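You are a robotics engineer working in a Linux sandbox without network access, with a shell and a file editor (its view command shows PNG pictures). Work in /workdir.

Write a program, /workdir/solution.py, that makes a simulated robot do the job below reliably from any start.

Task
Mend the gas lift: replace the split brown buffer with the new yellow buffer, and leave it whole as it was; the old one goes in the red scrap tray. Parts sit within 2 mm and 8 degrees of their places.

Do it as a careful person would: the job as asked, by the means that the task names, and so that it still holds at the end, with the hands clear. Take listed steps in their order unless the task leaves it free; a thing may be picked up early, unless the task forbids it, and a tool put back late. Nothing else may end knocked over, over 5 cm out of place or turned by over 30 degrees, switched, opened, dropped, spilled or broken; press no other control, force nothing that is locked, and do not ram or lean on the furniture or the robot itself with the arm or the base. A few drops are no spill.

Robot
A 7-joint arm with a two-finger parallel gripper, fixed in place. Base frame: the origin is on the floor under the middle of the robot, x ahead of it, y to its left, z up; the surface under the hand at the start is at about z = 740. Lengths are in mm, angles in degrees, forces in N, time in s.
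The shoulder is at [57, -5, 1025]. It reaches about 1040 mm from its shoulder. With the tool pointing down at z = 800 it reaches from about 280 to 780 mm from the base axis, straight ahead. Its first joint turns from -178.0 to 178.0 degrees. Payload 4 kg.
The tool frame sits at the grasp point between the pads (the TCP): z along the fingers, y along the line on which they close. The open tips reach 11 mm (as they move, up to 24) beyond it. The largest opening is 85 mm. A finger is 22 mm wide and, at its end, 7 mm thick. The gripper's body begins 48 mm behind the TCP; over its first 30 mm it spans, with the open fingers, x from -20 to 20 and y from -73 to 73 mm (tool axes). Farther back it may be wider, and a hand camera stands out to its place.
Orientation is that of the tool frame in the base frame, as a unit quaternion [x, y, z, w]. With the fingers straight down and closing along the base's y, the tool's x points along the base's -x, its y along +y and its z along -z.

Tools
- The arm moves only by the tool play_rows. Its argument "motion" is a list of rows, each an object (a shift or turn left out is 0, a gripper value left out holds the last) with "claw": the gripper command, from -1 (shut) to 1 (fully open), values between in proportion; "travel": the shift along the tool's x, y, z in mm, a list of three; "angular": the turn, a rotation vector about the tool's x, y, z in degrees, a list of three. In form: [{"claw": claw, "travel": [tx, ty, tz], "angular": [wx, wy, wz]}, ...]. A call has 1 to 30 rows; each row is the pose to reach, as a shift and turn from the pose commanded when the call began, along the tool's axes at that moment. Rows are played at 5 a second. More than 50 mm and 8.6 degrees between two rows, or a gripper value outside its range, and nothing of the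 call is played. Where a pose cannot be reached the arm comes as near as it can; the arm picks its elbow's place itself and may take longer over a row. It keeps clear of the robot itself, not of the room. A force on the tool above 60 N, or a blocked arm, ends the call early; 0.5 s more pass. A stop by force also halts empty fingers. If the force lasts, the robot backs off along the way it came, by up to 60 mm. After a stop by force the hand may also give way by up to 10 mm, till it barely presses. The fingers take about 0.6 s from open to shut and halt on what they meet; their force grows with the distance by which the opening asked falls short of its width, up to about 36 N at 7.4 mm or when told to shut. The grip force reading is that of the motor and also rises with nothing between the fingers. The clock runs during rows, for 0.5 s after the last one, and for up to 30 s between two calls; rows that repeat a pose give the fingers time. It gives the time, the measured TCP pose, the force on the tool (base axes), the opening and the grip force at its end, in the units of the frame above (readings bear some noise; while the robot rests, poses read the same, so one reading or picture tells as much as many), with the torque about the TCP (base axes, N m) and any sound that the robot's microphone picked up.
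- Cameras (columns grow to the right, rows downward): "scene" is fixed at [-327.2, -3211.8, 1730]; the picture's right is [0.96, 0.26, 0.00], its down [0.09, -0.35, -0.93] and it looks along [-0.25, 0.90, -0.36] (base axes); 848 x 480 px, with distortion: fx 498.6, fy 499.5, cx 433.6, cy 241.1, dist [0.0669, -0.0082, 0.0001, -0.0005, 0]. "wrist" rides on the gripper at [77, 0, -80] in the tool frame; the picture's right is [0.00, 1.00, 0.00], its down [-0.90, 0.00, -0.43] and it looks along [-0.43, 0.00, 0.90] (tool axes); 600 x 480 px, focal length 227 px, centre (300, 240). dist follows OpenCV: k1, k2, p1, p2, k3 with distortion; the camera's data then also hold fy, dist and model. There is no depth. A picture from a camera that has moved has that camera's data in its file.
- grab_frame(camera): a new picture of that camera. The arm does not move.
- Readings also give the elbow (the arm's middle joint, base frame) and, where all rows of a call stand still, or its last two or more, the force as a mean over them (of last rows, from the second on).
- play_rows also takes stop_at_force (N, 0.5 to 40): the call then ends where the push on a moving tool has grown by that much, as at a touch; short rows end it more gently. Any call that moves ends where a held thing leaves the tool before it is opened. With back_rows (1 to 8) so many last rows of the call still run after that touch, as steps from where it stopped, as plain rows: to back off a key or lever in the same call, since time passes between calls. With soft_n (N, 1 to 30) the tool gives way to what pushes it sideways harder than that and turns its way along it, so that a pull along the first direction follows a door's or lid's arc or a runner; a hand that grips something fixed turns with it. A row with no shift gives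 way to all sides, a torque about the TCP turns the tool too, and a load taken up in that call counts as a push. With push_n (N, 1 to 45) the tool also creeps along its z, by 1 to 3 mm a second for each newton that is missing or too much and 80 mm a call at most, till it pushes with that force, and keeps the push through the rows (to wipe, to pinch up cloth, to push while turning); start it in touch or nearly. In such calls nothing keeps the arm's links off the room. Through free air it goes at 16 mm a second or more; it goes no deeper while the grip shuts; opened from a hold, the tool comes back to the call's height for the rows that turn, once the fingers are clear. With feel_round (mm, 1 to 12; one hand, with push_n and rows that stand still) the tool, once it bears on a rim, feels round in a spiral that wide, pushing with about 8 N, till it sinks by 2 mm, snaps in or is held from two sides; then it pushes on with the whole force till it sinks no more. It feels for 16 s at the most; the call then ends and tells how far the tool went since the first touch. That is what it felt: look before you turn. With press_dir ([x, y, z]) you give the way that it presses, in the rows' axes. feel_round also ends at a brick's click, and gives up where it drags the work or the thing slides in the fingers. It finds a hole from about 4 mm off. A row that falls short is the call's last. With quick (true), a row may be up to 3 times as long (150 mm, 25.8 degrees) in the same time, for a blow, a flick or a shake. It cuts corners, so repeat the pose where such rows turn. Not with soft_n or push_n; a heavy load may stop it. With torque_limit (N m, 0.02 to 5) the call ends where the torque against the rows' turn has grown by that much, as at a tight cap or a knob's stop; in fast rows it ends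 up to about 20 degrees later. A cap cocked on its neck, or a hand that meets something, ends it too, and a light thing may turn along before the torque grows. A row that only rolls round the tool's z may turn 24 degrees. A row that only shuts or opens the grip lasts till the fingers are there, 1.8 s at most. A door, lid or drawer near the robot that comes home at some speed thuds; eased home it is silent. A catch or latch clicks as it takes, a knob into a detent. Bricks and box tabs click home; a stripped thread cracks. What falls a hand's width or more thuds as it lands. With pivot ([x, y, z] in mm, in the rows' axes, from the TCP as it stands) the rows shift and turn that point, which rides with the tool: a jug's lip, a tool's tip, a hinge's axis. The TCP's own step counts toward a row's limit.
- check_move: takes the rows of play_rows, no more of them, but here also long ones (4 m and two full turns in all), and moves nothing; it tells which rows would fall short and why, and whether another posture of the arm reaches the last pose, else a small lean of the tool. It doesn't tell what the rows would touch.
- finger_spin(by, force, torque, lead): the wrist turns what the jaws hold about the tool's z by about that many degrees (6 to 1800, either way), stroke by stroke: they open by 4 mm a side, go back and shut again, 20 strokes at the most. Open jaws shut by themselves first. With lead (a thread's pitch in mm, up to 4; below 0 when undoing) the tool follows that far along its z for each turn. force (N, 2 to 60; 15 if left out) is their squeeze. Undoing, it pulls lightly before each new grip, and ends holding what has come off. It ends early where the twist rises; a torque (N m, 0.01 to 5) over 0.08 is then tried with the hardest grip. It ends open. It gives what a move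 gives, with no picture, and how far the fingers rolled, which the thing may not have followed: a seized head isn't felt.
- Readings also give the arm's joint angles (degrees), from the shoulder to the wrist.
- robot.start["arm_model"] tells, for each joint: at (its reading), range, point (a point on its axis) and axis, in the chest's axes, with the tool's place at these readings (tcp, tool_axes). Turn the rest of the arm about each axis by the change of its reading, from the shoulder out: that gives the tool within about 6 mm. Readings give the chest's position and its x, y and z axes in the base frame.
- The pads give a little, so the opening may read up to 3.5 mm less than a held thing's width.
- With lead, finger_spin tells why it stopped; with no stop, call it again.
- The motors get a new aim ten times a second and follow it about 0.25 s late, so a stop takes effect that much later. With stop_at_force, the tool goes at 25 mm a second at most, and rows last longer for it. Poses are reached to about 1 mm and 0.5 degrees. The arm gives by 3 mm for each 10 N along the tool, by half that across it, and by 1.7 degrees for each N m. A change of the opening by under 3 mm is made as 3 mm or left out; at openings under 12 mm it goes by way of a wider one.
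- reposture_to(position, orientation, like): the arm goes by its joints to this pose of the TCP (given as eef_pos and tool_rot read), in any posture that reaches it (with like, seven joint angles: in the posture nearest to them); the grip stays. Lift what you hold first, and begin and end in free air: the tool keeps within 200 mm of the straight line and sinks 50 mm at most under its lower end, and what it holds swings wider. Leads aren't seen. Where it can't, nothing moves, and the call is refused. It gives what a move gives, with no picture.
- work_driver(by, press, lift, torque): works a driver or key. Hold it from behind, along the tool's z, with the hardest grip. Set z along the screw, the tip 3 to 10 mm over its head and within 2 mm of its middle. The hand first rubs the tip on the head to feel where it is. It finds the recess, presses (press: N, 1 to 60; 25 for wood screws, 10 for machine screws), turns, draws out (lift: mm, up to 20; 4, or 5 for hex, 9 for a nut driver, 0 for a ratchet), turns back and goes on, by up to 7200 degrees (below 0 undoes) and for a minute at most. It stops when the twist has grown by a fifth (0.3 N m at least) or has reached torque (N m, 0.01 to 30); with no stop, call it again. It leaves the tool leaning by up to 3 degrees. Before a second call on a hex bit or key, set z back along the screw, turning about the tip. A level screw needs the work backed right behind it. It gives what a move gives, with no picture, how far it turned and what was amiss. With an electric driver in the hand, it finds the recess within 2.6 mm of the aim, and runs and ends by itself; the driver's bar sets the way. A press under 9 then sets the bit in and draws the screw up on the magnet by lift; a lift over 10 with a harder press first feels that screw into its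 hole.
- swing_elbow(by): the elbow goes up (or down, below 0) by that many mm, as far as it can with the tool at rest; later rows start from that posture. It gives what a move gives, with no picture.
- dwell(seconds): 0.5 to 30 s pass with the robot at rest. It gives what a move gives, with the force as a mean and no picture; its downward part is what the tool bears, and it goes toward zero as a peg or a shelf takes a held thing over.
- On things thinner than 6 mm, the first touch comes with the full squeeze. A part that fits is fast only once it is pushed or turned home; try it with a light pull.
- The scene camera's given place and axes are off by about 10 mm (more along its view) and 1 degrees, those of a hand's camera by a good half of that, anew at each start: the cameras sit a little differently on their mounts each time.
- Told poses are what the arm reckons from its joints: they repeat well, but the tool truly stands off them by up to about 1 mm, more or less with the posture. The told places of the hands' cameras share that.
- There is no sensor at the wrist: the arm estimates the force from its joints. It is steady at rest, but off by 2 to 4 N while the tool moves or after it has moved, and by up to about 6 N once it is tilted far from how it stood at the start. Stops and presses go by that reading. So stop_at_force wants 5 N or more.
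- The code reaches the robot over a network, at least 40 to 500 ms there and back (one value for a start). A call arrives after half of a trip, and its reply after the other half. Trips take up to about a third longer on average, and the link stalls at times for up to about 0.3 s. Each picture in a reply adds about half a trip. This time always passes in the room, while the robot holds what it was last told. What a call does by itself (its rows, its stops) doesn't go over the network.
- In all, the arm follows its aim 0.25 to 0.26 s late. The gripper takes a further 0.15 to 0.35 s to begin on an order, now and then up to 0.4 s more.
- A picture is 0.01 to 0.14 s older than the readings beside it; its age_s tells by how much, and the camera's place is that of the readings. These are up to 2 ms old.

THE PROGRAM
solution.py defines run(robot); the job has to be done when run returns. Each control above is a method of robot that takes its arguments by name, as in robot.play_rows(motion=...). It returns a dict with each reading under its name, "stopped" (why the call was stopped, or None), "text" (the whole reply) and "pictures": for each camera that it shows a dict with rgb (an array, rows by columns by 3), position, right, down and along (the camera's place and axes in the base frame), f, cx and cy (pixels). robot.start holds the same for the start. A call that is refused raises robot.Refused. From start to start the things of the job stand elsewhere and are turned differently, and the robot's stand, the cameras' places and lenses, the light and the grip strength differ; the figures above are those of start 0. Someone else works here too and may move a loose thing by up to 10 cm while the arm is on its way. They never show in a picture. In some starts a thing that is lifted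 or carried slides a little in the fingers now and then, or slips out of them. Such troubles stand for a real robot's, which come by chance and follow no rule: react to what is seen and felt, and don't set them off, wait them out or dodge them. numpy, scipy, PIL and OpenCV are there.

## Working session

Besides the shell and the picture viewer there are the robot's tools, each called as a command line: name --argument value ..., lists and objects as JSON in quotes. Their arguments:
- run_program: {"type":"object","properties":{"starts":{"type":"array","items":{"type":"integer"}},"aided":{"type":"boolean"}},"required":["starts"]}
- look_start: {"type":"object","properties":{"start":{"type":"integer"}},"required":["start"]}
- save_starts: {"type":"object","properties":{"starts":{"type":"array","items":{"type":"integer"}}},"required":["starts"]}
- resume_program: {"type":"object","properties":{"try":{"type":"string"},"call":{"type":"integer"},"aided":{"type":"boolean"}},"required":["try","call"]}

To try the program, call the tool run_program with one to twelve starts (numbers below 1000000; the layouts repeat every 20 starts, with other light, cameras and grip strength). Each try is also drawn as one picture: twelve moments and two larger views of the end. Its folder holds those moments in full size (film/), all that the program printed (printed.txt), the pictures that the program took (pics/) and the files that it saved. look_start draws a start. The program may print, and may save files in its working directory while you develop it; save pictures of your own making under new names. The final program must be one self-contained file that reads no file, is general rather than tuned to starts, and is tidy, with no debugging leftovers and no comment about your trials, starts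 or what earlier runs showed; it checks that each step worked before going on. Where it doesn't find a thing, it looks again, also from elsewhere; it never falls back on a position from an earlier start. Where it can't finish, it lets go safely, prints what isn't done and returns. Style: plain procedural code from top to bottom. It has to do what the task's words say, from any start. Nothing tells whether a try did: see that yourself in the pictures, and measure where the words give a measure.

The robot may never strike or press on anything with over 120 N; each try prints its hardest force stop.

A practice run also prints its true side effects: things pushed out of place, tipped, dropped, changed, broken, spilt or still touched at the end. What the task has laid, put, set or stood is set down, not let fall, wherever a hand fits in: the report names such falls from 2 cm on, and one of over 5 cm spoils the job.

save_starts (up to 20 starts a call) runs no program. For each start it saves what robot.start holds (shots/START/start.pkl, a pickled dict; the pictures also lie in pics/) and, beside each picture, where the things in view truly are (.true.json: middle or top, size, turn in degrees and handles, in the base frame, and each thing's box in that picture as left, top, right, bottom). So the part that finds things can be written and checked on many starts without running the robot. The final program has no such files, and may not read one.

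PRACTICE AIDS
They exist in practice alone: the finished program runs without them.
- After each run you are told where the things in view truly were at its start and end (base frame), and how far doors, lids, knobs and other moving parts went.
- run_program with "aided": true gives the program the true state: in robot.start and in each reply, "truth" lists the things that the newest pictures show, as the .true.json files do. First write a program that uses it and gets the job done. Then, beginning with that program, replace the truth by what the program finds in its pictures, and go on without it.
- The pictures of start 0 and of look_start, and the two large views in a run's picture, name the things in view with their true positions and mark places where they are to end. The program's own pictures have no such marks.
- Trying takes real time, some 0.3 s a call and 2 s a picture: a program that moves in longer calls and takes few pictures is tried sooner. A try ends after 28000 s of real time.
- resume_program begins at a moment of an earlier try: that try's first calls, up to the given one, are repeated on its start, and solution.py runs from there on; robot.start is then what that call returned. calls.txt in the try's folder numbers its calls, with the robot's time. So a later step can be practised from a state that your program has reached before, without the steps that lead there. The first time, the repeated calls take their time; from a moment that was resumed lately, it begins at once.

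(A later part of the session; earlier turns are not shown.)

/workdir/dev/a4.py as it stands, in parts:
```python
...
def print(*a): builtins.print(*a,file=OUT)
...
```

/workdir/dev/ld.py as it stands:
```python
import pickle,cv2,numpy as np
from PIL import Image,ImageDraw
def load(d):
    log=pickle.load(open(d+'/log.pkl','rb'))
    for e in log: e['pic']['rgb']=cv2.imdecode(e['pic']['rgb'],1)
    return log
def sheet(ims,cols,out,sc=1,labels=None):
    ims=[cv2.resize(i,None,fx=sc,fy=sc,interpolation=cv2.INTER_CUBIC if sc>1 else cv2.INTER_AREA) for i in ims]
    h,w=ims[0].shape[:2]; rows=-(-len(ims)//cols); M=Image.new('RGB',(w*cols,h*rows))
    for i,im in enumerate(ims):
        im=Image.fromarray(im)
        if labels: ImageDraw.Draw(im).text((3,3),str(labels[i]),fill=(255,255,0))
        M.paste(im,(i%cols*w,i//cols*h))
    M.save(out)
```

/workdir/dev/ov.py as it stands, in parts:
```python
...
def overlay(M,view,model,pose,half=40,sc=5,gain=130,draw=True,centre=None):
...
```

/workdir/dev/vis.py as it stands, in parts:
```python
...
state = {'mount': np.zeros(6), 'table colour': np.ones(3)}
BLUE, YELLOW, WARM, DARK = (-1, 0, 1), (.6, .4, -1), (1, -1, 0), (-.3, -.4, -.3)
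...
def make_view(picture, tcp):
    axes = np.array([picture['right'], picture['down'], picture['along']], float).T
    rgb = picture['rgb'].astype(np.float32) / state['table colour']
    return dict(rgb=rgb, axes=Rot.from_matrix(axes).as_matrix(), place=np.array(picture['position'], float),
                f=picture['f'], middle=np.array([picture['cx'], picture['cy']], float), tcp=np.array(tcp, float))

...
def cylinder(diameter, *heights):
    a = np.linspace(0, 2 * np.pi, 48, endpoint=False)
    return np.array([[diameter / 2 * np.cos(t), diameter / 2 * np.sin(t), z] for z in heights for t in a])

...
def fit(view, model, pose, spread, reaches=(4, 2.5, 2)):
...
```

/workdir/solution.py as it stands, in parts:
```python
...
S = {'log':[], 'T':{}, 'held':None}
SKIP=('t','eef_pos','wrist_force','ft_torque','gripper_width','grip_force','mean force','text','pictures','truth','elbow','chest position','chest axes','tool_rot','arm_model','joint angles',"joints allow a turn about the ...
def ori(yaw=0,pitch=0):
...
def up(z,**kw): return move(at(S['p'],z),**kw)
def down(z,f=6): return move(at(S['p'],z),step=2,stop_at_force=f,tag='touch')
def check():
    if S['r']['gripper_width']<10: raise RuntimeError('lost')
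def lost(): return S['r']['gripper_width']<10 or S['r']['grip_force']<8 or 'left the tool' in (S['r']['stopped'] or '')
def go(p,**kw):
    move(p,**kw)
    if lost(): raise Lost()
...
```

View /tmp/a.png

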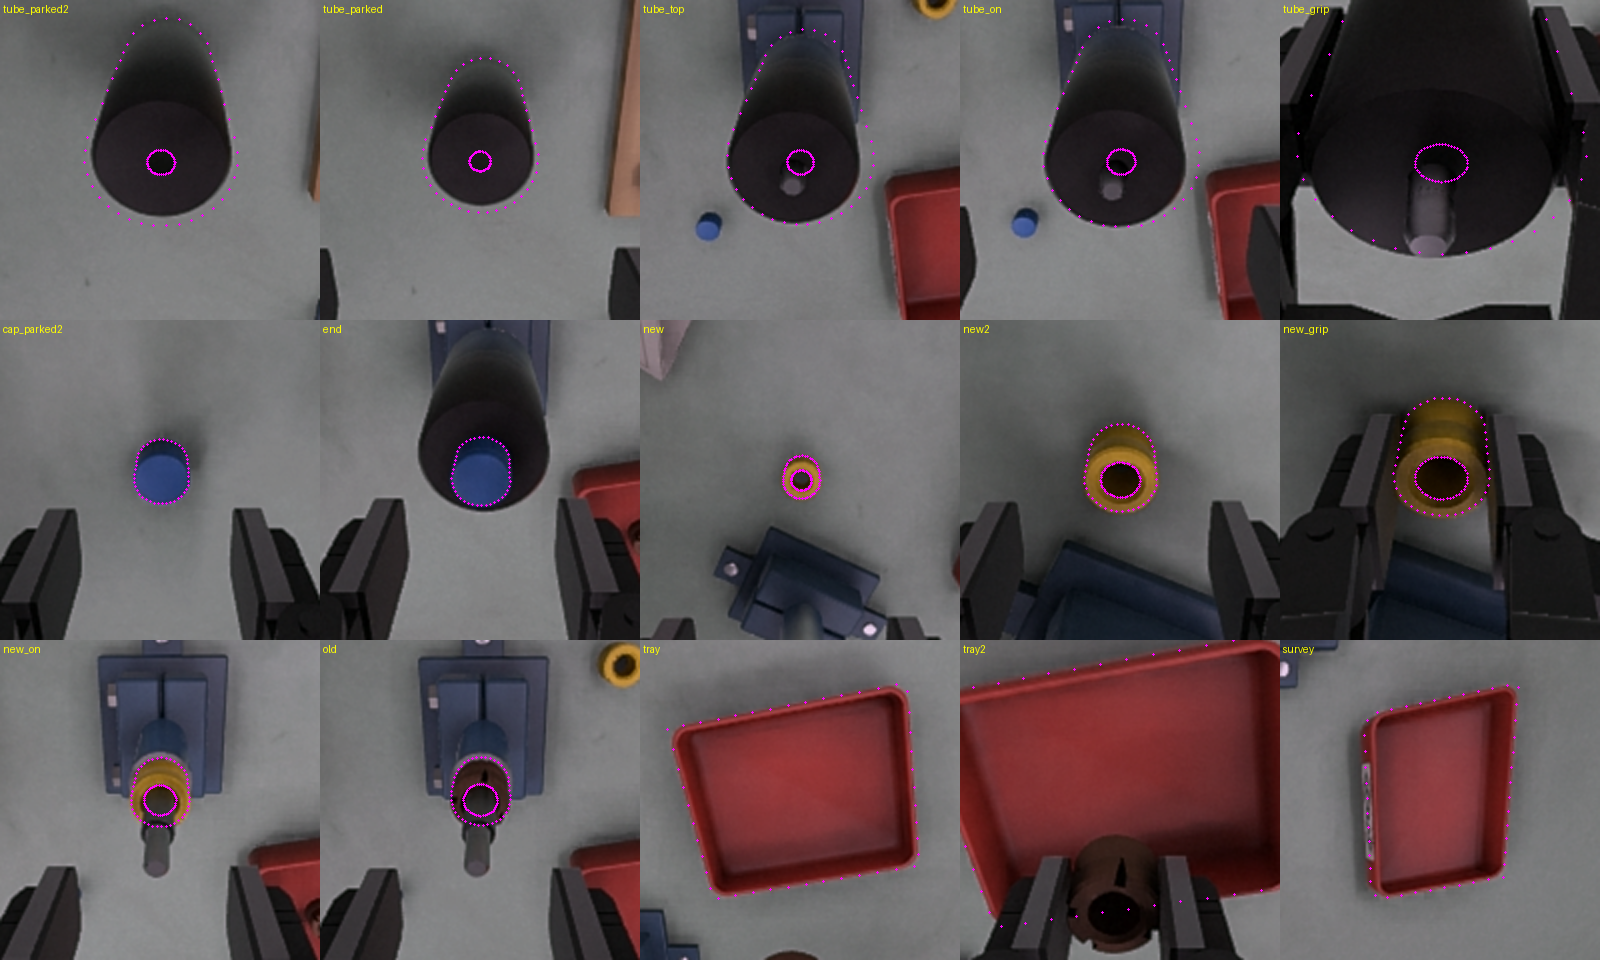

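```bash
cd /workdir; cat > /tmp/t11.py <<'E'
import sys,glob,pickle; sys.path.insert(0,'dev')
from ld import *
from vis import *
import vis; from ov import overlay
np.set_printoptions(precision=1,suppress=True,linewidth=220,floatmode='fixed')
C=pickle.load(open('/tmp/cal.pkl','rb'))
tags=('tube_parked2','tube_parked','tube_top','tube_on','tube_grip','tube_held','tube_held2','tube_over_board')
LOG={d:{e['tag']:e for e in load(d) if e['tag'] in tags+('cal6',)} for d in C}
def test(M,show=False,z=0):
  R={}; ims=[]
  for d in C:
    log=LOG[d]; state['mount'],state['table colour'],L=C[d]
    Lt=np.array([o['centre'] for o in log['cal6']['truth'] if o['name']=='outer tube'][0]); off=np.append(L[:2]-Lt[:2],0)
    for t in tags:
        e=log[t]; v=make_view(e['pic'],e['p']); T=[o for o in e['truth'] if o['name']=='outer tube']
        p0=np.array([*(T[0]['centre']+off+[0,0,60]),0,0,0]); MM=M if 'held' in t or 'park' in t or 'over' in t else M[:1]
        p,q=fit(v,MM,p0,[5,5,0,0,0,0]); p2,_=fit(v,MM,p,[5,5,8,0,0,0],(2,2))
        R.setdefault(t,[]).append([*(p-p0)[:2],*(p2-p0)[1:3],q*10])
        if d[-3:] in('rt3','t15') : ims.append(overlay(vis,v,MM,p,half=100,sc=2,centre=(300,270),gain=200))
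  for t,a in R.items(): a=np.array(a); print('%-15s'%t,len(a),'mean',a.mean(0),'sd',a.std(0).round(2).tolist(),'minq',a[:,4].min().round(1))
  if show: sheet(ims[:8],4,'/tmp/a.png',1)
for d0,h in ((44.5,20),(44.5,120),(44,60)):
    print(d0,h); test([(np.vstack([cylinder(d0,0),cylinder(49.3,-h,-120)]),DARK),(cylinder(9,0),DARK)],h==120)
E
time python3 /tmp/t11.py
```

```text
44.5 20
tube_parked2    12 mean [ 0.1  0.1 -1.0 -1.9  7.2] sd [0.38, 0.33, 0.76, 1.15, 0.22] minq 6.8
tube_parked     12 mean [-0.1  0.3 -1.3 -4.0  6.9] sd [0.44, 0.51, 0.94, 1.3, 0.91] minq 4.7
tube_top        12 mean [-0.1  1.6 -1.4 -4.2  4.7] sd [0.21, 0.19, 1.15, 1.59, 0.27] minq 4.2
tube_on         12 mean [-0.1  1.9 -1.4 -4.3  4.7] sd [0.37, 0.37, 0.8, 1.01, 0.36] minq 4.2
tube_grip       12 mean [-0.1  0.8 -0.2 -0.6  3.1] sd [0.33, 0.97, 1.23, 0.71, 0.56] minq 2.3
tube_held       12 mean [-0.1 -0.7 -1.5 -0.6  5.6] sd [0.24, 0.6, 1.02, 0.71, 0.75] minq 3.4
tube_held2      12 mean [ 0.0 -0.5 -0.5  0.0  6.2] sd [0.35, 0.58, 0.36, 0.53, 0.44] minq 5.3
tube_over_board 12 mean [ 0.2 -0.4 -0.8 -0.3  6.0] sd [0.48, 0.66, 0.75, 0.44, 0.74] minq 3.7
44.5 120
tube_parked2    12 mean [0.1 0.2 0.2 0.1 6.3] sd [0.39, 0.33, 0.87, 1.34, 0.25] minq 5.7
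tube_parked     12 mean [-0.1  0.5  0.3 -0.5  6.8] sd [0.45, 0.57, 1.1, 1.61, 0.74] minq 5.2
tube_top        12 mean [-0.1  1.7  2.6  1.2  5.6] sd [0.2, 0.18, 0.21, 0.44, 0.24] minq 5.3
tube_on         12 mean [-0.1  2.0  2.9  1.1  5.4] sd [0.38, 0.37, 0.54, 0.81, 0.25] minq 5.0
tube_grip       12 mean [0.0 1.2 1.4 0.1 3.3] sd [0.4, 0.71, 1.45, 0.59, 0.6] minq 2.1
tube_held       12 mean [-0.0 -0.7 -0.1  0.4  5.3] sd [0.26, 0.61, 1.11, 0.6, 0.86] minq 2.7
tube_held2      12 mean [ 0.0 -0.5  0.4  0.7  5.8] sd [0.36, 0.58, 0.51, 0.48, 0.22] minq 5.3
tube_over_board 12 mean [ 0.2 -0.4 -0.2  0.2  5.3] sd [0.5, 0.67, 1.34, 0.78, 0.75] minq 3.1
44 60
tube_parked2    12 mean [0.1 0.2 0.2 0.1 6.9] sd [0.39, 0.33, 0.87, 1.3, 0.32] minq 6.0
tube_parked     12 mean [-0.1  0.4  0.2 -0.5  7.7] sd [0.45, 0.52, 1.01, 1.47, 0.9] minq 6.0
tube_top        12 mean [-0.1  1.4  2.9  2.1  5.7] sd [0.18, 0.18, 0.27, 0.5, 0.37] minq 5.1
tube_on         12 mean [-0.1  1.7  3.2  1.9  5.7] sd [0.37, 0.38, 0.37, 0.53, 0.45] minq 5.1
tube_grip       12 mean [ 0.1  0.9  0.5 -0.3  4.3] sd [0.38, 0.56, 0.55, 0.41, 0.56] minq 3.5
tube_held       12 mean [-0.0 -0.7 -0.7 -0.1  5.8] sd [0.24, 0.6, 0.82, 0.58, 0.82] minq 3.3
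tube_held2      12 mean [ 0.0 -0.5 -0.1  0.3  6.4] sd [0.35, 0.58, 0.36, 0.49, 0.48] minq 5.2
tube_over_board 12 mean [ 0.2 -0.5 -0.6 -0.1  6.1] sd [0.51, 0.46, 0.63, 0.5, 0.94] minq 3.1
real	0m13.511s
user	0m13.352s
sys	0m0.224s
```

View /tmp/a.png

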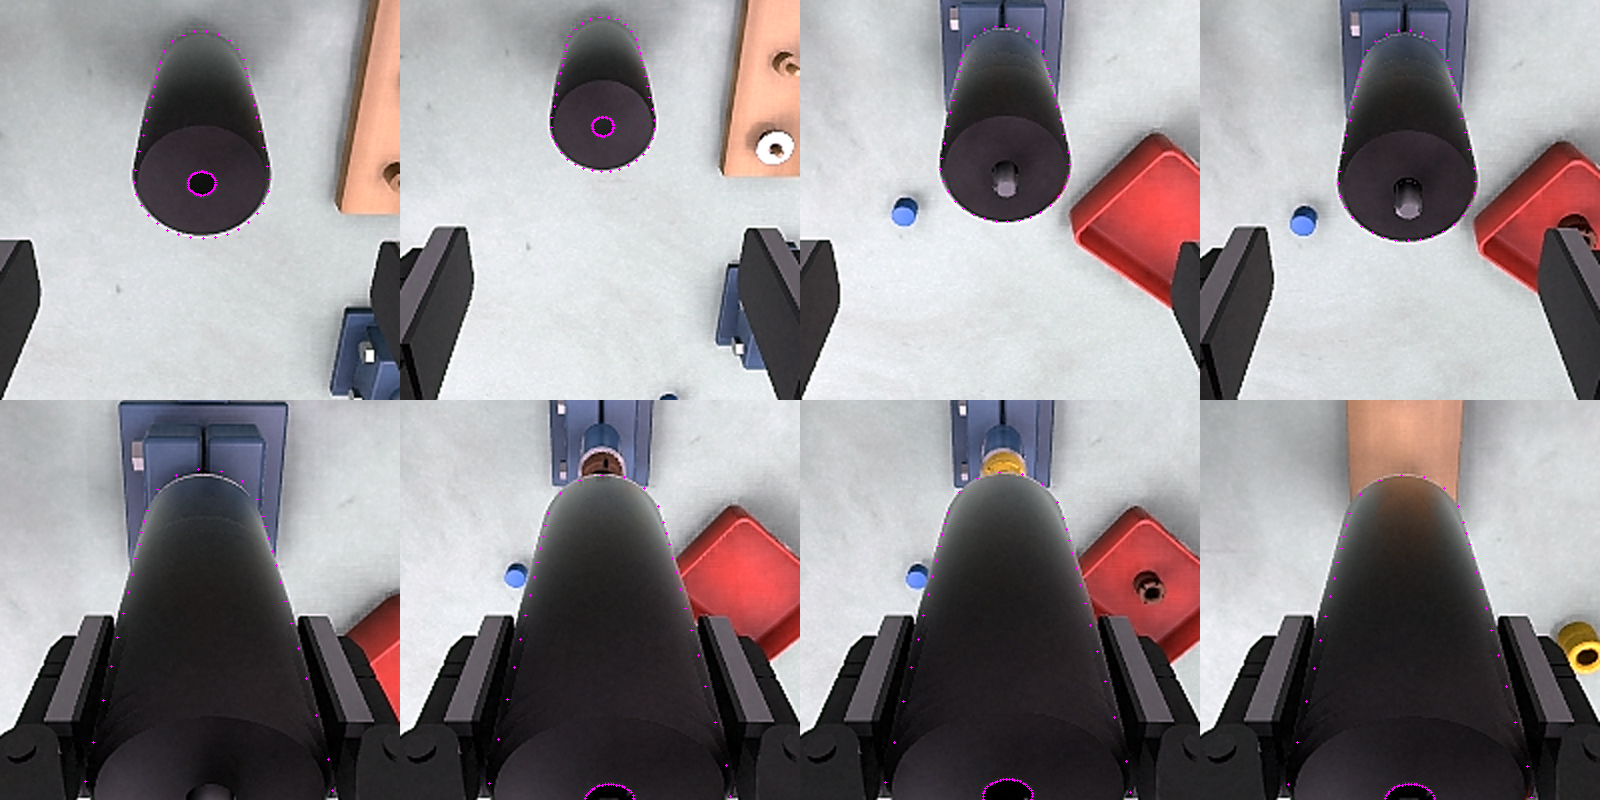

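```bash
cd /workdir; cat > /tmp/t12.py <<'E'
exec(open('/tmp/t11.py').read().split("for d0,h in")[0])
for d0,h,d1,d2,dh in ((42.5,40,49,47,9),(42,30,49,47,9),(42,45,49.5,47,9.2)):
    print(d0,h,d1,d2); test([(np.vstack([cylinder(d0,0),cylinder(d1,-h,-100),cylinder(d2,-120)]),DARK),(cylinder(dh,0),DARK)],h==120)
E
time python3 /tmp/t12.py
```

```text
42.5 40 49 47
tube_parked2    12 mean [0.1 0.2 0.4 0.4 7.7] sd [0.39, 0.33, 0.6, 0.77, 0.22] minq 7.3
tube_parked     12 mean [-0.1  0.2  0.7  1.0  7.2] sd [0.44, 0.5, 0.82, 1.16, 0.74] minq 5.5
tube_top        12 mean [-0.1  0.4  1.2  1.1  4.8] sd [0.14, 0.19, 1.16, 1.5, 0.37] minq 4.1
tube_on         12 mean [-0.1  0.7  1.2  0.7  4.8] sd [0.36, 0.35, 1.04, 1.34, 0.39] minq 4.1
tube_grip       12 mean [ 0.1 -0.0 -0.3 -0.2  4.7] sd [0.36, 0.61, 0.31, 0.42, 0.67] minq 3.5
tube_held       12 mean [-0.0 -0.7 -0.5  0.1  6.7] sd [0.23, 0.63, 0.64, 0.34, 1.19] minq 3.1
tube_held2      12 mean [ 0.0 -0.5 -0.4  0.1  7.5] sd [0.35, 0.59, 0.4, 0.33, 0.49] minq 6.5
tube_over_board 12 mean [ 0.2 -0.4 -0.1  0.2  6.9] sd [0.49, 0.68, 0.53, 0.38, 1.08] minq 3.5
42 30 49 47
tube_parked2    12 mean [0.1 0.1 0.3 0.4 7.7] sd [0.38, 0.32, 0.6, 0.76, 0.2] minq 7.4
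tube_parked     12 mean [-0.1  0.1  0.7  1.2  7.1] sd [0.44, 0.5, 0.87, 1.3, 0.76] minq 5.2
tube_top        12 mean [-0.1  0.1 -0.1 -0.3  4.8] sd [0.12, 0.18, 1.05, 1.35, 0.37] minq 4.3
tube_on         12 mean [-0.0  0.4  0.3 -0.1  4.9] sd [0.38, 0.36, 0.94, 1.23, 0.37] minq 4.5
tube_grip       12 mean [ 0.2 -0.4 -0.4  0.0  4.3] sd [0.34, 0.63, 0.55, 0.35, 0.6] minq 3.2
tube_held       12 mean [-0.0 -0.7 -0.1  0.5  6.5] sd [0.25, 0.63, 0.54, 0.3, 1.21] minq 2.9
tube_held2      12 mean [ 0.0 -0.6  0.0  0.4  7.3] sd [0.35, 0.59, 0.44, 0.31, 0.51] minq 6.3
tube_over_board 12 mean [ 0.2 -0.4  0.1  0.4  6.8] sd [0.49, 0.69, 0.48, 0.39, 1.08] minq 3.4
42 45 49.5 47
tube_parked2    12 mean [ 0.1  0.1  0.1 -0.1  7.4] sd [0.39, 0.33, 0.6, 0.72, 0.21] minq 7.1
tube_parked     12 mean [-0.1  0.1  0.9  1.7  6.8] sd [0.43, 0.51, 0.85, 1.4, 0.8] minq 4.9
tube_top        12 mean [-0.1  0.2  1.8  2.3  4.3] sd [0.17, 0.19, 1.54, 2.09, 0.32] minq 3.7
tube_on         12 mean [-0.1  0.5  1.5  1.4  4.5] sd [0.35, 0.35, 1.53, 1.99, 0.4] minq 3.7
tube_grip       12 mean [ 0.1 -0.4 -0.2  0.1  4.7] sd [0.35, 0.6, 0.36, 0.48, 0.71] minq 3.5
tube_held       12 mean [-0.0 -0.7 -0.4  0.2  6.5] sd [0.21, 0.63, 0.53, 0.33, 1.09] minq 3.5
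tube_held2      12 mean [ 0.0 -0.6 -0.3  0.2  7.5] sd [0.33, 0.59, 0.46, 0.31, 0.56] minq 6.4
tube_over_board 12 mean [ 0.2 -0.4 -0.1  0.2  6.9] sd [0.48, 0.71, 0.42, 0.42, 1.17] minq 3.5
real	0m12.257s
user	0m12.202s
sys	0m0.190s
```

```bash
cd /workdir; cat > dev/main.py <<'E'
"""Mends the gas lift: swaps the split brown buffer for the yellow one and puts the lift together again.

The cap, the outer tube and the bearing (washer, ball cage, washer) come off in turn, the buffers
are exchanged, and everything goes back in the reverse order. The bearing waits on the pegs of the
parking board, the cap and the tube on free table.

Things are found with the wrist camera, by fitting their outlines to the edges in a picture.
A pose is [x, y, z, rotation vector] of the middle of a thing's top, in the base frame (mm, degrees).
"""
import cv2
import numpy as np
from scipy.ndimage import binary_opening, map_coordinates
from scipy.optimize import least_squares
from scipy.spatial.transform import Rotation

# Heights
TABLE = 740
BUFFER_SEAT, TUBE_SEAT, BEARING_SEAT, CAP_SEAT = TABLE + 110, TABLE + 52, TABLE + 160, TABLE + 173
PIN_TIP = TABLE + 184
BOARD_TOP, PEG_SEAT, PEG_TIP = TABLE + 14, TABLE + 26, TABLE + 38
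TRAY_FLOOR = TABLE + 4
CRUISE = TABLE + 235    # the hand passes over the lift
HIGH = TABLE + 330      # the hand passes over everything on the table

# The arm and the hand
SHOULDER = np.array([60., 0, 1025])
REACH = 728             # from the shoulder to the wrist
WRIST = 309.5           # from the wrist to the TCP
TIPS = 24               # from the TCP to the fingertips
DOWN = np.diag([-1., 1, -1])
HOME_YAW = -90          # keeps the last joint in the middle of its range
HAND = np.array([[x, side * y, -back] for side in (-1, 1) for back, xs, ys in (
    (-TIPS, (-11, 0, 11), (20, 30)), (10, (-15, 0, 15), (25, 40, 55)), (48, (-20, 0, 20), (0, 25, 50, 73)),
    (60, (40, 60, 80, 100), (0, 22, 45)), (78, (-45, -30), (0, 25))) for x in xs for y in ys], float)

# Places to look from, and the table as a grid
LOOKOUTS = [(560, -60), (560, 60), (560, 180), (540, 300)]
MORE_LOOKOUTS = [(420, 420), (420, 200), (420, -20), (420, -240), (620, -280), (700, -120), (700, 60)]
CELLS = np.stack(np.meshgrid(np.arange(200., 1100, 10), np.arange(-500., 700, 10), indexing='ij'), -1)

# How the colour changes from outside to inside an outline; ANY takes every change
BLUE, YELLOW, WARM, DARK, ANY = (-1, 0, 1), (.6, .4, -1), (1, -1, 0), (-.3, -.4, -.3), None

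PEGS = (-55, 0, 55)     # along the board
BEARING = ('washer', 'cage', 'washer')
PILES = [BEARING[:1], BEARING[:2], BEARING, BEARING[1:2], BEARING[1:]]

state = {}


class Setback(Exception):
    """A step went wrong in a way that another attempt may put right."""


class Unfinished(Exception):
    """The job cannot go on."""


# ---------------------------------------------------------------- shapes

def rings(diameter, *heights):
    angles = np.linspace(0, 2 * np.pi, 48, endpoint=False)
    return np.array([[diameter / 2 * np.cos(a), diameter / 2 * np.sin(a), z] for z in heights for a in angles])


def corners(length, width, *heights):
    return np.array([[x * length / 2, y * width / 2, z] for x in (-1, 1) for y in (-1, 1) for z in heights])


def is_yellow(red, blue, light):
    return (red > .12) & (blue < -.45)


def pile_shape(discs):
    """Bearing discs lying on each other, from the bottom up."""
    height = sum(4 if disc == 'cage' else 2.5 for disc in discs)
    if discs[-1] == 'cage':
        outlines, colour = [(rings(23.1, -.3, -height), ANY), (rings(23.1, -.3, -3.2), YELLOW)], is_yellow
    else:
        outlines = [(rings(23.5, 0, -height), ANY)]
        colour = lambda red, blue, light: (abs(red - .1) < .06) & (abs(blue - .1) < .06) & (light > .45)
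    return dict(outlines=outlines, colour=colour, size=(24, 24), height=height, grip=14 - height, seat=BEARING_SEAT)


# colour: a test on the logs of red and blue over green and on the lightness, all relative to the table.
# grip: the TCP's height over the top when gripping.  seat: the height of the bottom when on the lift.
THINGS = {
    'cap': dict(outlines=[(rings(18.5, 0, -13.7), BLUE)],
                colour=lambda red, blue, light: (red < -.15) & (blue > .43),
                size=(19, 19), height=14, grip=12, seat=CAP_SEAT),
    'tube': dict(outlines=[(np.vstack([rings(42, 0), rings(49, -30, -100), rings(47, -120)]), DARK),
                           (rings(9, 0), DARK)],
                 colour=lambda red, blue, light: (light < .45) & (red < .3) & (abs(blue) < .22),
                 size=(49, 49), height=120, grip=-24, seat=TUBE_SEAT),
    'old buffer': dict(outlines=[(rings(23.2, -1, -21), WARM), (rings(12.8, -1), DARK)],
                       colour=lambda red, blue, light: (abs(red - .45) < .15) & (blue > -.3) & (light < .62),
                       size=(24, 24), height=22, grip=7, seat=BUFFER_SEAT),
    'new buffer': dict(outlines=[(rings(23.4, -1, -21), YELLOW), (rings(12.8, -1), DARK)], colour=is_yellow,
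                       size=(24, 24), height=22, grip=7, seat=BUFFER_SEAT),
    'board': dict(outlines=[(corners(56, 170, 0, -14), WARM)],
                  colour=lambda red, blue, light: (abs(red - .32) < .14) & (abs(blue + .2) < .13) & (light > .35),
                  size=(56, 170), height=14),
    'tray': dict(outlines=[(np.vstack([corners(100, 130, 0), corners(92, 122, -35)]), WARM)],
                 colour=lambda red, blue, light: red > .6,
                 size=(100, 130), height=35),
    **{discs: pile_shape(discs) for discs in PILES},
}


def turn(rotation_vector):
    return Rotation.from_rotvec(rotation_vector, degrees=True).as_matrix()


def turn_between(axes, other):
    return Rotation.from_matrix(axes.T @ other).as_rotvec(degrees=True)


def upright(xy, z, yaw=0):
    return np.array([xy[0], xy[1], z, 0, 0, yaw], float)


def posed(points, pose):
    return np.asarray(points, float) @ turn(pose[3:]).T + pose[:3]


def gap(a, b):
    """Level distance."""
    return np.linalg.norm(np.asarray(a)[..., :2] - np.asarray(b)[..., :2], axis=-1)


def covers(pose, size, xy, margin=0):
    local = (np.asarray(xy)[..., :2] - pose[:2]) @ turn(pose[3:])[:2, :2]
    return np.all(np.abs(local) <= np.array(size) / 2 + margin, axis=-1)


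def grid(xs, ys, zs):
    return np.stack(np.meshgrid(xs, ys, zs, indexing='ij'), -1).reshape(-1, 3).astype(float)


# ---------------------------------------------------------------- pictures

def camera(view, mount=None):
    """The camera's place and axes, corrected for how it sits on its mount."""
    mount = state['mount'] if mount is None else mount
    return view['place'] + view['axes'] @ mount[:3], view['axes'] @ turn(mount[3:6])


def project(view, points, mount=None):
    place, axes = camera(view, mount)
    local = (points - place) @ axes
    return view['f'] * local[..., :2] / np.maximum(local[..., 2:], 1) + view['middle']


def on_plane(view, pixels, z):
    place, axes = camera(view)
    rays = (pixels - view['middle']) / view['f'] @ axes[:, :2].T + axes[:, 2]
    return place + rays * (z - place[2]) / np.minimum(rays[..., 2:], -1e-3)


def in_picture(view, pixels):
    return np.all((pixels > 3) & (pixels < np.array(view['rgb'].shape[1::-1]) - 4), axis=-1)


def colours_at(view, pixels):
    where = [pixels[..., 1], pixels[..., 0]]
    return np.stack([map_coordinates(view['rgb'][..., k], where, order=1, mode='nearest') for k in range(3)], -1)


def tints(rgb):
    rgb = rgb + .03
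    return np.log(rgb[..., 0] / rgb[..., 1]), np.log(rgb[..., 2] / rgb[..., 1]), rgb.mean(-1)


def look():
    """Takes a wrist picture, with colours relative to the table's."""
    picture = state['robot'].grab_frame(camera='wrist')['pictures']['wrist']
    rgb = picture['rgb'].astype(np.float32)
    if 'table colour' not in state:
        rows, columns = rgb.shape[:2]
        state['table colour'] = np.median(rgb[:rows // 2, columns // 4:-columns // 4], axis=(0, 1))
    axes = np.array([picture['right'], picture['down'], picture['along']], float).T
    view = dict(rgb=rgb / state['table colour'], f=picture['f'], middle=np.array([picture['cx'], picture['cy']]),
                place=np.array(picture['position'], float), axes=Rotation.from_matrix(axes).as_matrix(),
                tcp=state['tcp'], tool=state['axes'])
    if 'tcp from camera' in state:
        state['tcp'] = view['tcp'] = view['place'] + view['axes'] @ state['tcp from camera']
        note_table(view)
    return view


def note_table(view):
    """Marks the cells where the picture shows bare table."""
    pixels = project(view, np.dstack([CELLS, np.full(CELLS.shape[:2], TABLE)]))
    red, blue, light = tints(colours_at(view, pixels))
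    state['bare'] |= in_picture(view, pixels) & (abs(red + blue) < .09) & (abs(red - blue) < .09) & (light > .5)


def outline(view, points, pose):
    """Points along a convex shape's outline as the camera sees it, and their normals in the picture."""
    pixels = project(view, posed(points, pose))
    hull = cv2.convexHull(pixels.astype(np.float32), returnPoints=False).ravel()
    hull = np.append(hull, hull[0])
    sides = np.diff(pixels[hull], axis=0)
    lengths = np.linalg.norm(sides, axis=1) + 1e-9
    run = np.append(0, np.cumsum(lengths))
    along = (np.arange(90) + .5) / 90 * run[-1]
    side = np.searchsorted(run, along) - 1
    share = ((along - run[side]) / lengths[side])[:, None]
    samples = points[hull[side]] * (1 - share) + points[hull[side + 1]] * share
    return samples, sides[side, ::-1] * [1, -1] / lengths[side, None]


def contrast(view, pixels, normals, change, light_axes):
    inner, outer = colours_at(view, pixels - normals), colours_at(view, pixels + normals)
    step = (inner - outer) / (np.mean(inner + outer, light_axes, keepdims=True) / 2 + .35)
    return np.linalg.norm(step, axis=-1) / 1.7 if change is ANY else step @ change


def edges_near(view, outlines, pose, reach):
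    """For each outline point the best edge within reach pixels, and a weight for how clear it is."""
    offsets = np.arange(-reach, reach + .1, .25)
    columns = []
    for points, change in outlines:
        samples, normals = outline(view, points, pose)
        pixels = project(view, posed(samples, pose))
        strength = contrast(view, pixels[:, None] + offsets[:, None] * normals[:, None], normals[:, None],
                            change, (1, 2))
        peak = np.argmax(strength * np.exp(-(offsets / reach) ** 2 / 2), axis=1)
        best = strength[np.arange(len(peak)), peak]
        crest = (abs(offsets - offsets[peak, None]) <= 1.5) * np.maximum(strength - .7 * best[:, None], 1e-9)
        edges = pixels + normals * (crest @ offsets / crest.sum(1))[:, None]
        weights = np.clip(best / .15, 0, 1) * (abs(offsets[peak]) < reach - .2) * in_picture(view, pixels)
        columns.append((samples, normals, edges, weights))
    return [np.concatenate(column) for column in zip(*columns)]


def misfit(view, seen, pose, mount=None):
    samples, normals, edges, _ = seen
    return np.sum((project(view, posed(samples, pose), mount) - edges) * normals, axis=1)


def best_shift(view, outlines, pose, shifts):
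    """The pose, moved by that one of the shifts which lays the outlines on the most edges."""
    score = 0
    for points, change in outlines:
        samples, normals = outline(view, points, pose)
        pixels = project(view, posed(samples, pose) + shifts[:, None])
        score = score + np.tanh(contrast(view, pixels, normals, change, -1) / .2).mean(1)
    return pose + np.append(shifts[np.argmax(score)], [0, 0, 0])


def fit(view, outlines, guess, freedom, reaches=(2, 2)):
    """Refines a pose. freedom: how far each of its six values may be off. Also gives the share that matches."""
    pose, freedom = guess.copy(), np.array(freedom, float)
    free = freedom > 0
    for reach in reaches:
        seen = edges_near(view, outlines, pose, reach)

        def residuals(values):
            pose[free] = values
            return np.append(misfit(view, seen, pose) * seen[3], (values - guess[free]) / freedom[free] / 2)

        pose[free] = least_squares(residuals, pose[free], loss='cauchy', f_scale=reach / 5, max_nfev=15).x
    return pose, np.mean(seen[3] * (abs(misfit(view, seen, pose)) < .8))


def patches(view, name):
    """The pixels of each patch of a thing's colour, apart from the rows that the hand covers."""
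    mask = THINGS[name]['colour'](*tints(cv2.GaussianBlur(view['rgb'], (0, 0), .8)))
    mask[int(project(view, view['tcp'] + view['tool'] @ [11, 0, TIPS])[1]):] = False
    count, labels, stats, _ = cv2.connectedComponentsWithStats(binary_opening(mask).astype(np.uint8))
    return [np.argwhere(labels == k)[:, ::-1] for k in range(1, count) if stats[k, cv2.CC_STAT_AREA] >= 20]


def sightings(view, name, top):
    """Poses and match of all that looks like the thing, if its top is at this height."""
    thing, found = THINGS[name], []
    is_box = name in ('board', 'tray')
    for pixels in patches(view, name):
        points = on_plane(view, pixels, top - min(thing['height'] / 4, 20))[:, :2]
        middle, sides, angle = cv2.minAreaRect(points.astype(np.float32))
        if not .3 < sides[0] * sides[1] / np.prod(thing['size']) < 4:
            continue
        if is_box:
            guess = upright(middle, top, (angle + 90 * (sides[0] > sides[1]) + 90) % 180 - 90)
        else:
            guess = upright(middle, top)
        span = np.linspace(-1, 1, 13) * min(thing['size'][0] / 3, 16)
        guess = best_shift(view, thing['outlines'], guess, grid(span, span, [0]))
        found.append(fit(view, thing['outlines'], guess, [5, 5, 0, 0, 0, 5 * is_box], (5, 3, 2)))
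    return found


def support(name, xy):
    """The height at which a thing stands if it is at this place."""
    if name not in ('board', 'tray'):
        if gap(xy, state['lift']) < 20:
            return THINGS[name]['seat']
        for base, height in (('board', BOARD_TOP), ('tray', TRAY_FLOOR)):
            if base in state['at'] and covers(state['at'][base], THINGS[base]['size'], xy):
                return height
    return TABLE


def on_lift(view, name):
    """The pose of the cap, tube or a buffer if it is seated on the lift, else None."""
    thing = THINGS[name]
    seated = upright(state['lift'], thing['seat'] + thing['height'])
    pose, match = fit(view, thing['outlines'][:1], seated, [1, 0, 3, 0, 0, 0], (3, 2))
    face = posed(rings(.72 * thing['size'][0], 0), pose)
    coloured = np.mean(thing['colour'](*tints(colours_at(view, project(view, face)))))
    return pose if match > .3 and coloured > .3 and abs(pose[2] - seated[2]) < 2 else None


def recognise(view, name):
    """Looks for a loose thing in a picture and notes its pose. Tells whether it is there."""
    thing, last = THINGS[name], state['at'].get(name)
    found = []
    if last is not None and name in ('board', 'tray'):
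        found = [fit(view, thing['outlines'], last, [5, 5, 0, 0, 0, 3], (4, 2.5, 2))]
    if not found or found[0][1] < .5:
        found = [(pose, match) for base in (TABLE, BOARD_TOP)
                 for pose, match in sightings(view, name, base + thing['height'])
                 if abs(support(name, pose) - base) < 5]
    found = [(match, pose) for pose, match in found if match >= .5]
    if found:
        state['at'][name] = max(found, key=lambda entry: entry[0])[1]
    return bool(found)


def pile_at(view, xy, seat, play, expected):
    """Which discs lie on the pin or a peg (with this much play round it), and their pose."""
    best, best_match, best_pose = (), .5, None
    span = np.linspace(-play, play, 7)
    for discs in PILES:
        outlines = THINGS[discs]['outlines']
        guess = best_shift(view, outlines, upright(xy, seat + THINGS[discs]['height']), grid(span, span, [0]))
        pose, match = fit(view, outlines, guess, [play, play, 0, 0, 0, 0])
        brass = np.mean(tints(colours_at(view, project(view, posed(rings(21, 0)[:25], pose))))[1]) < -.28
        match += .1 * (discs == expected)
        if brass == (discs[-1] == 'cage') and gap(pose, xy) < play + .7 and match > best_match:
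            best, best_match, best_pose = discs, match, pose
    return best, best_pose


def held_pose(view):
    """Where the held part is now. It is measured afresh if it has slid in the fingers."""
    outlines = THINGS[state['held']]['outlines']
    if state['held'] == ('washer',):
        bore = rings(8.5, 0)
        bore[:, 2] = 2 * bore[:, 1] / 8.5 - 1
        outlines = outlines + [(bore, ANY)]
    expected = np.append(state['tcp'] + state['axes'] @ state['grasp'], [0, 0, 0])
    pose, match = fit(view, outlines, expected, [1, 1, 0, 0, 0, 0], (3, 2))
    if match < .4 or abs(pose[1] - expected[1]) > .7:
        guess = best_shift(view, outlines, expected, grid([0], np.arange(-3, 3.1, 1), np.arange(-14, 30, .5)))
        slid, slid_match = fit(view, outlines, guess, [1, 2, 8, 0, 0, 0], (3, 2, 2))
        pose = slid if slid_match > .45 else expected
    state['grasp'] = state['axes'].T @ (pose[:3] - state['tcp'])
    return pose


# ---------------------------------------------------------------- motion

def attitude(position, yaw):
    """The tool's axes: pointing down, and leaning outward only as far as the reach demands."""
    axes = turn([0, 0, yaw]) @ DOWN @ state['tilt']
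    hinge = np.array([position[1], -position[0], 0]) / np.hypot(position[0], position[1])
    leans = np.arange(45., -1, -1)
    stretch = np.linalg.norm(position - WRIST * turn(leans[:, None] * hinge) @ axes[:, 2] - SHOULDER, axis=1)
    return turn(np.interp(REACH, stretch, leans) * hinge) @ axes


def play(rows, axes, **options):
    """Plays rows that end with these tool axes, and checks that the held part is still there."""
    reply = state['robot'].play_rows(motion=rows, **options)
    state['tcp'], state['width'] = np.array(reply['eef_pos'], float), reply['gripper_width']
    measured = Rotation.from_quat(reply['tool_rot']).as_matrix()
    state['axes'] = axes if np.linalg.norm(turn_between(axes, measured)) < 1.5 else measured
    if state['held'] and (state['width'] < THINGS[state['held']]['size'][0] - 6
                          or 'left the tool' in (reply['stopped'] or '')):
        name, state['held'] = state['held'], None
        state['at'][name] = upright(state['tcp'], TABLE + THINGS[name]['height'])
        raise Setback(f'{name} slipped out of the fingers')
    if reply['stopped'] and not options:
        raise Unfinished(f"the arm was stopped: {reply['stopped']}")
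    return reply


def move(xy=None, z=None, yaw=None, opening=None, pace=None, force=None):
    """Goes straight to a place: smoothly, or at pace mm a row. With force, tells whether a touch stopped it."""
    start = state['tcp']
    goal = np.append(start[:2] if xy is None else xy[:2], start[2] if z is None else z)
    start_yaw, yaw = state['yaw'], state['yaw'] if yaw is None else yaw
    residue = turn_between(attitude(start, start_yaw), state['axes'])

    def pose_at(share):
        position = start + share * (goal - start)
        return position, attitude(position, start_yaw + share * (yaw - start_yaw)) @ turn(residue * (1 - share))

    shares = np.linspace(0, 1, 25)
    path = [pose_at(share) for share in shares]
    effort = np.cumsum([0] + [max(np.linalg.norm(b[0] - a[0]) / (pace or 30),
                                  np.linalg.norm(turn_between(a[1], b[1])) / 4.5, 1e-6)
                              for a, b in zip(path, path[1:])])
    steps = np.linspace(0, 1, int(effort[-1]) + 2)
    steps = steps if pace else (1 - np.cos(np.pi * steps)) / 2
    path = [pose_at(share) for share in np.interp(steps * effort[-1], effort, shares)]
    claw = {} if opening is None else {'claw': opening / 42.5 - 1}
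    options = {'stop_at_force': force} if force else {}
    state['yaw'] = yaw
    for first in range(0, len(path) - 1, 24):
        (origin, axes), stretch = path[first], path[first + 1:first + 25]
        rows = [dict(travel=(axes.T @ (position - origin)).tolist(), angular=turn_between(axes, tool).tolist(), **claw)
                for position, tool in stretch]
        if play(rows, stretch[-1][1], **options)['stopped']:
            return True
    return False


def set_fingers(opening):
    play([{'claw': opening / 42.5 - 1}], state['axes'])


def hang():
    """How far the fingers or the held part reach below the TCP."""
    if not state['held']:
        return TIPS
    return max(TIPS, THINGS[state['held']]['height'] - (state['axes'] @ state['grasp'])[2])


def travel(xy, z=CRUISE, yaw=HOME_YAW, opening=None):
    """Goes up, across and down."""
    if state['tcp'][2] < z - 3:
        move(z=z)
    move(xy, max(z, state['tcp'][2]), yaw, opening)
    if state['tcp'][2] > z + 3:
        move(z=z)


def carry(xy, yaw=HOME_YAW):
    """Takes the held part across, just over what stands near the way."""
    way = np.linspace(state['tcp'][:2], xy[:2], 30)
    tall = [(state['lift'], PIN_TIP)] + [(pose, pose[2]) for pose in state['at'].values()]
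    top = max([PEG_TIP] + [z for place, z in tall if gap(way, place).min() < 130])
    travel(xy, top + 16 + hang(), yaw)


def obstacles(but=None):
    """[x, y, top] of the taken cells. What is neither bare table nor a known thing counts as tall."""
    known = [(upright(state['lift'], TUBE_SEAT), (100, 100)), (upright(state['lift'], PIN_TIP), (30, 30))]
    known += [(pose, THINGS[name]['size']) for name, pose in state['at'].items()]
    unknown = ~state['bare']
    tops = np.zeros(unknown.shape)
    for pose, size in known:
        unknown &= ~covers(pose, size, CELLS, 30)
        if pose is not state['at'].get(but):
            tops = np.maximum(tops, covers(pose, size, CELLS, 3) * pose[2])
    tops[binary_opening(unknown)] = HIGH
    return np.column_stack([CELLS[tops > 0], tops[tops > 0]])


def clear_yaw(tcp, but=None):
    """The yaw that keeps the hand and its camera clearest of everything when the TCP is here."""
    bearing = np.degrees(np.arctan2(tcp[1], tcp[0]))
    if attitude(tcp, HOME_YAW)[2, 2] > -np.cos(np.radians(8)):
        return bearing - 180
    near = obstacles(but)
    near = near[gap(near, tcp) < 170]

    def crowding(yaw):
        hand = (tcp + HAND @ attitude(tcp, yaw).T)[:, None]
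        room = np.where(near[:, 2] > hand[..., 2] - 10, gap(hand, near), np.inf).min(axis=1, initial=np.inf)
        return np.sum(np.maximum(30 - room, 0) ** 2) + 2 * abs(yaw - HOME_YAW)

    return min((yaw for yaw in range(-360, 60, 15) if -310 < yaw - bearing < -30), key=crowding)


def free_spot(near):
    """Bare table within easy reach, with room for the hand, as near to a place as may be."""
    taken = obstacles()
    spots = CELLS[::2, ::2].reshape(-1, 2)
    spots = spots[(gap(spots, (0, 0)) > 380) & (gap(spots, (0, 0)) < 680)]
    room = np.array([gap(taken, spot).min() for spot in spots])
    best = np.argmax(np.minimum(room, 115) - .03 * gap(spots, near))
    if room[best] < 80:
        raise Unfinished('there is no free place on the table')
    return spots[best]


# ---------------------------------------------------------------- finding, taking and placing

def search_for(name):
    """Looks for a thing from high up: at its last place, then from all lookouts."""
    last = state['at'].get(name)
    for xy in ([] if last is None else [last[:2] - (0, 90), last[:2] - (0, 190)]) + LOOKOUTS + MORE_LOOKOUTS:
        travel(xy, HIGH)
        if recognise(look(), name):
            return
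    raise Unfinished(f'{name} is nowhere to be seen')


def come_over(name, plan):
    """Brings the hand low over a loose thing, following it if it has been moved.

    plan(pose) gives the TCP's place for the job, the height to look from and the yaw.
    """
    for _ in range(5):
        tcp, low, yaw = plan(state['at'][name])
        if state['held']:
            carry(tcp, yaw)
        else:
            travel(tcp, CRUISE, yaw)
        for z in (low, None):
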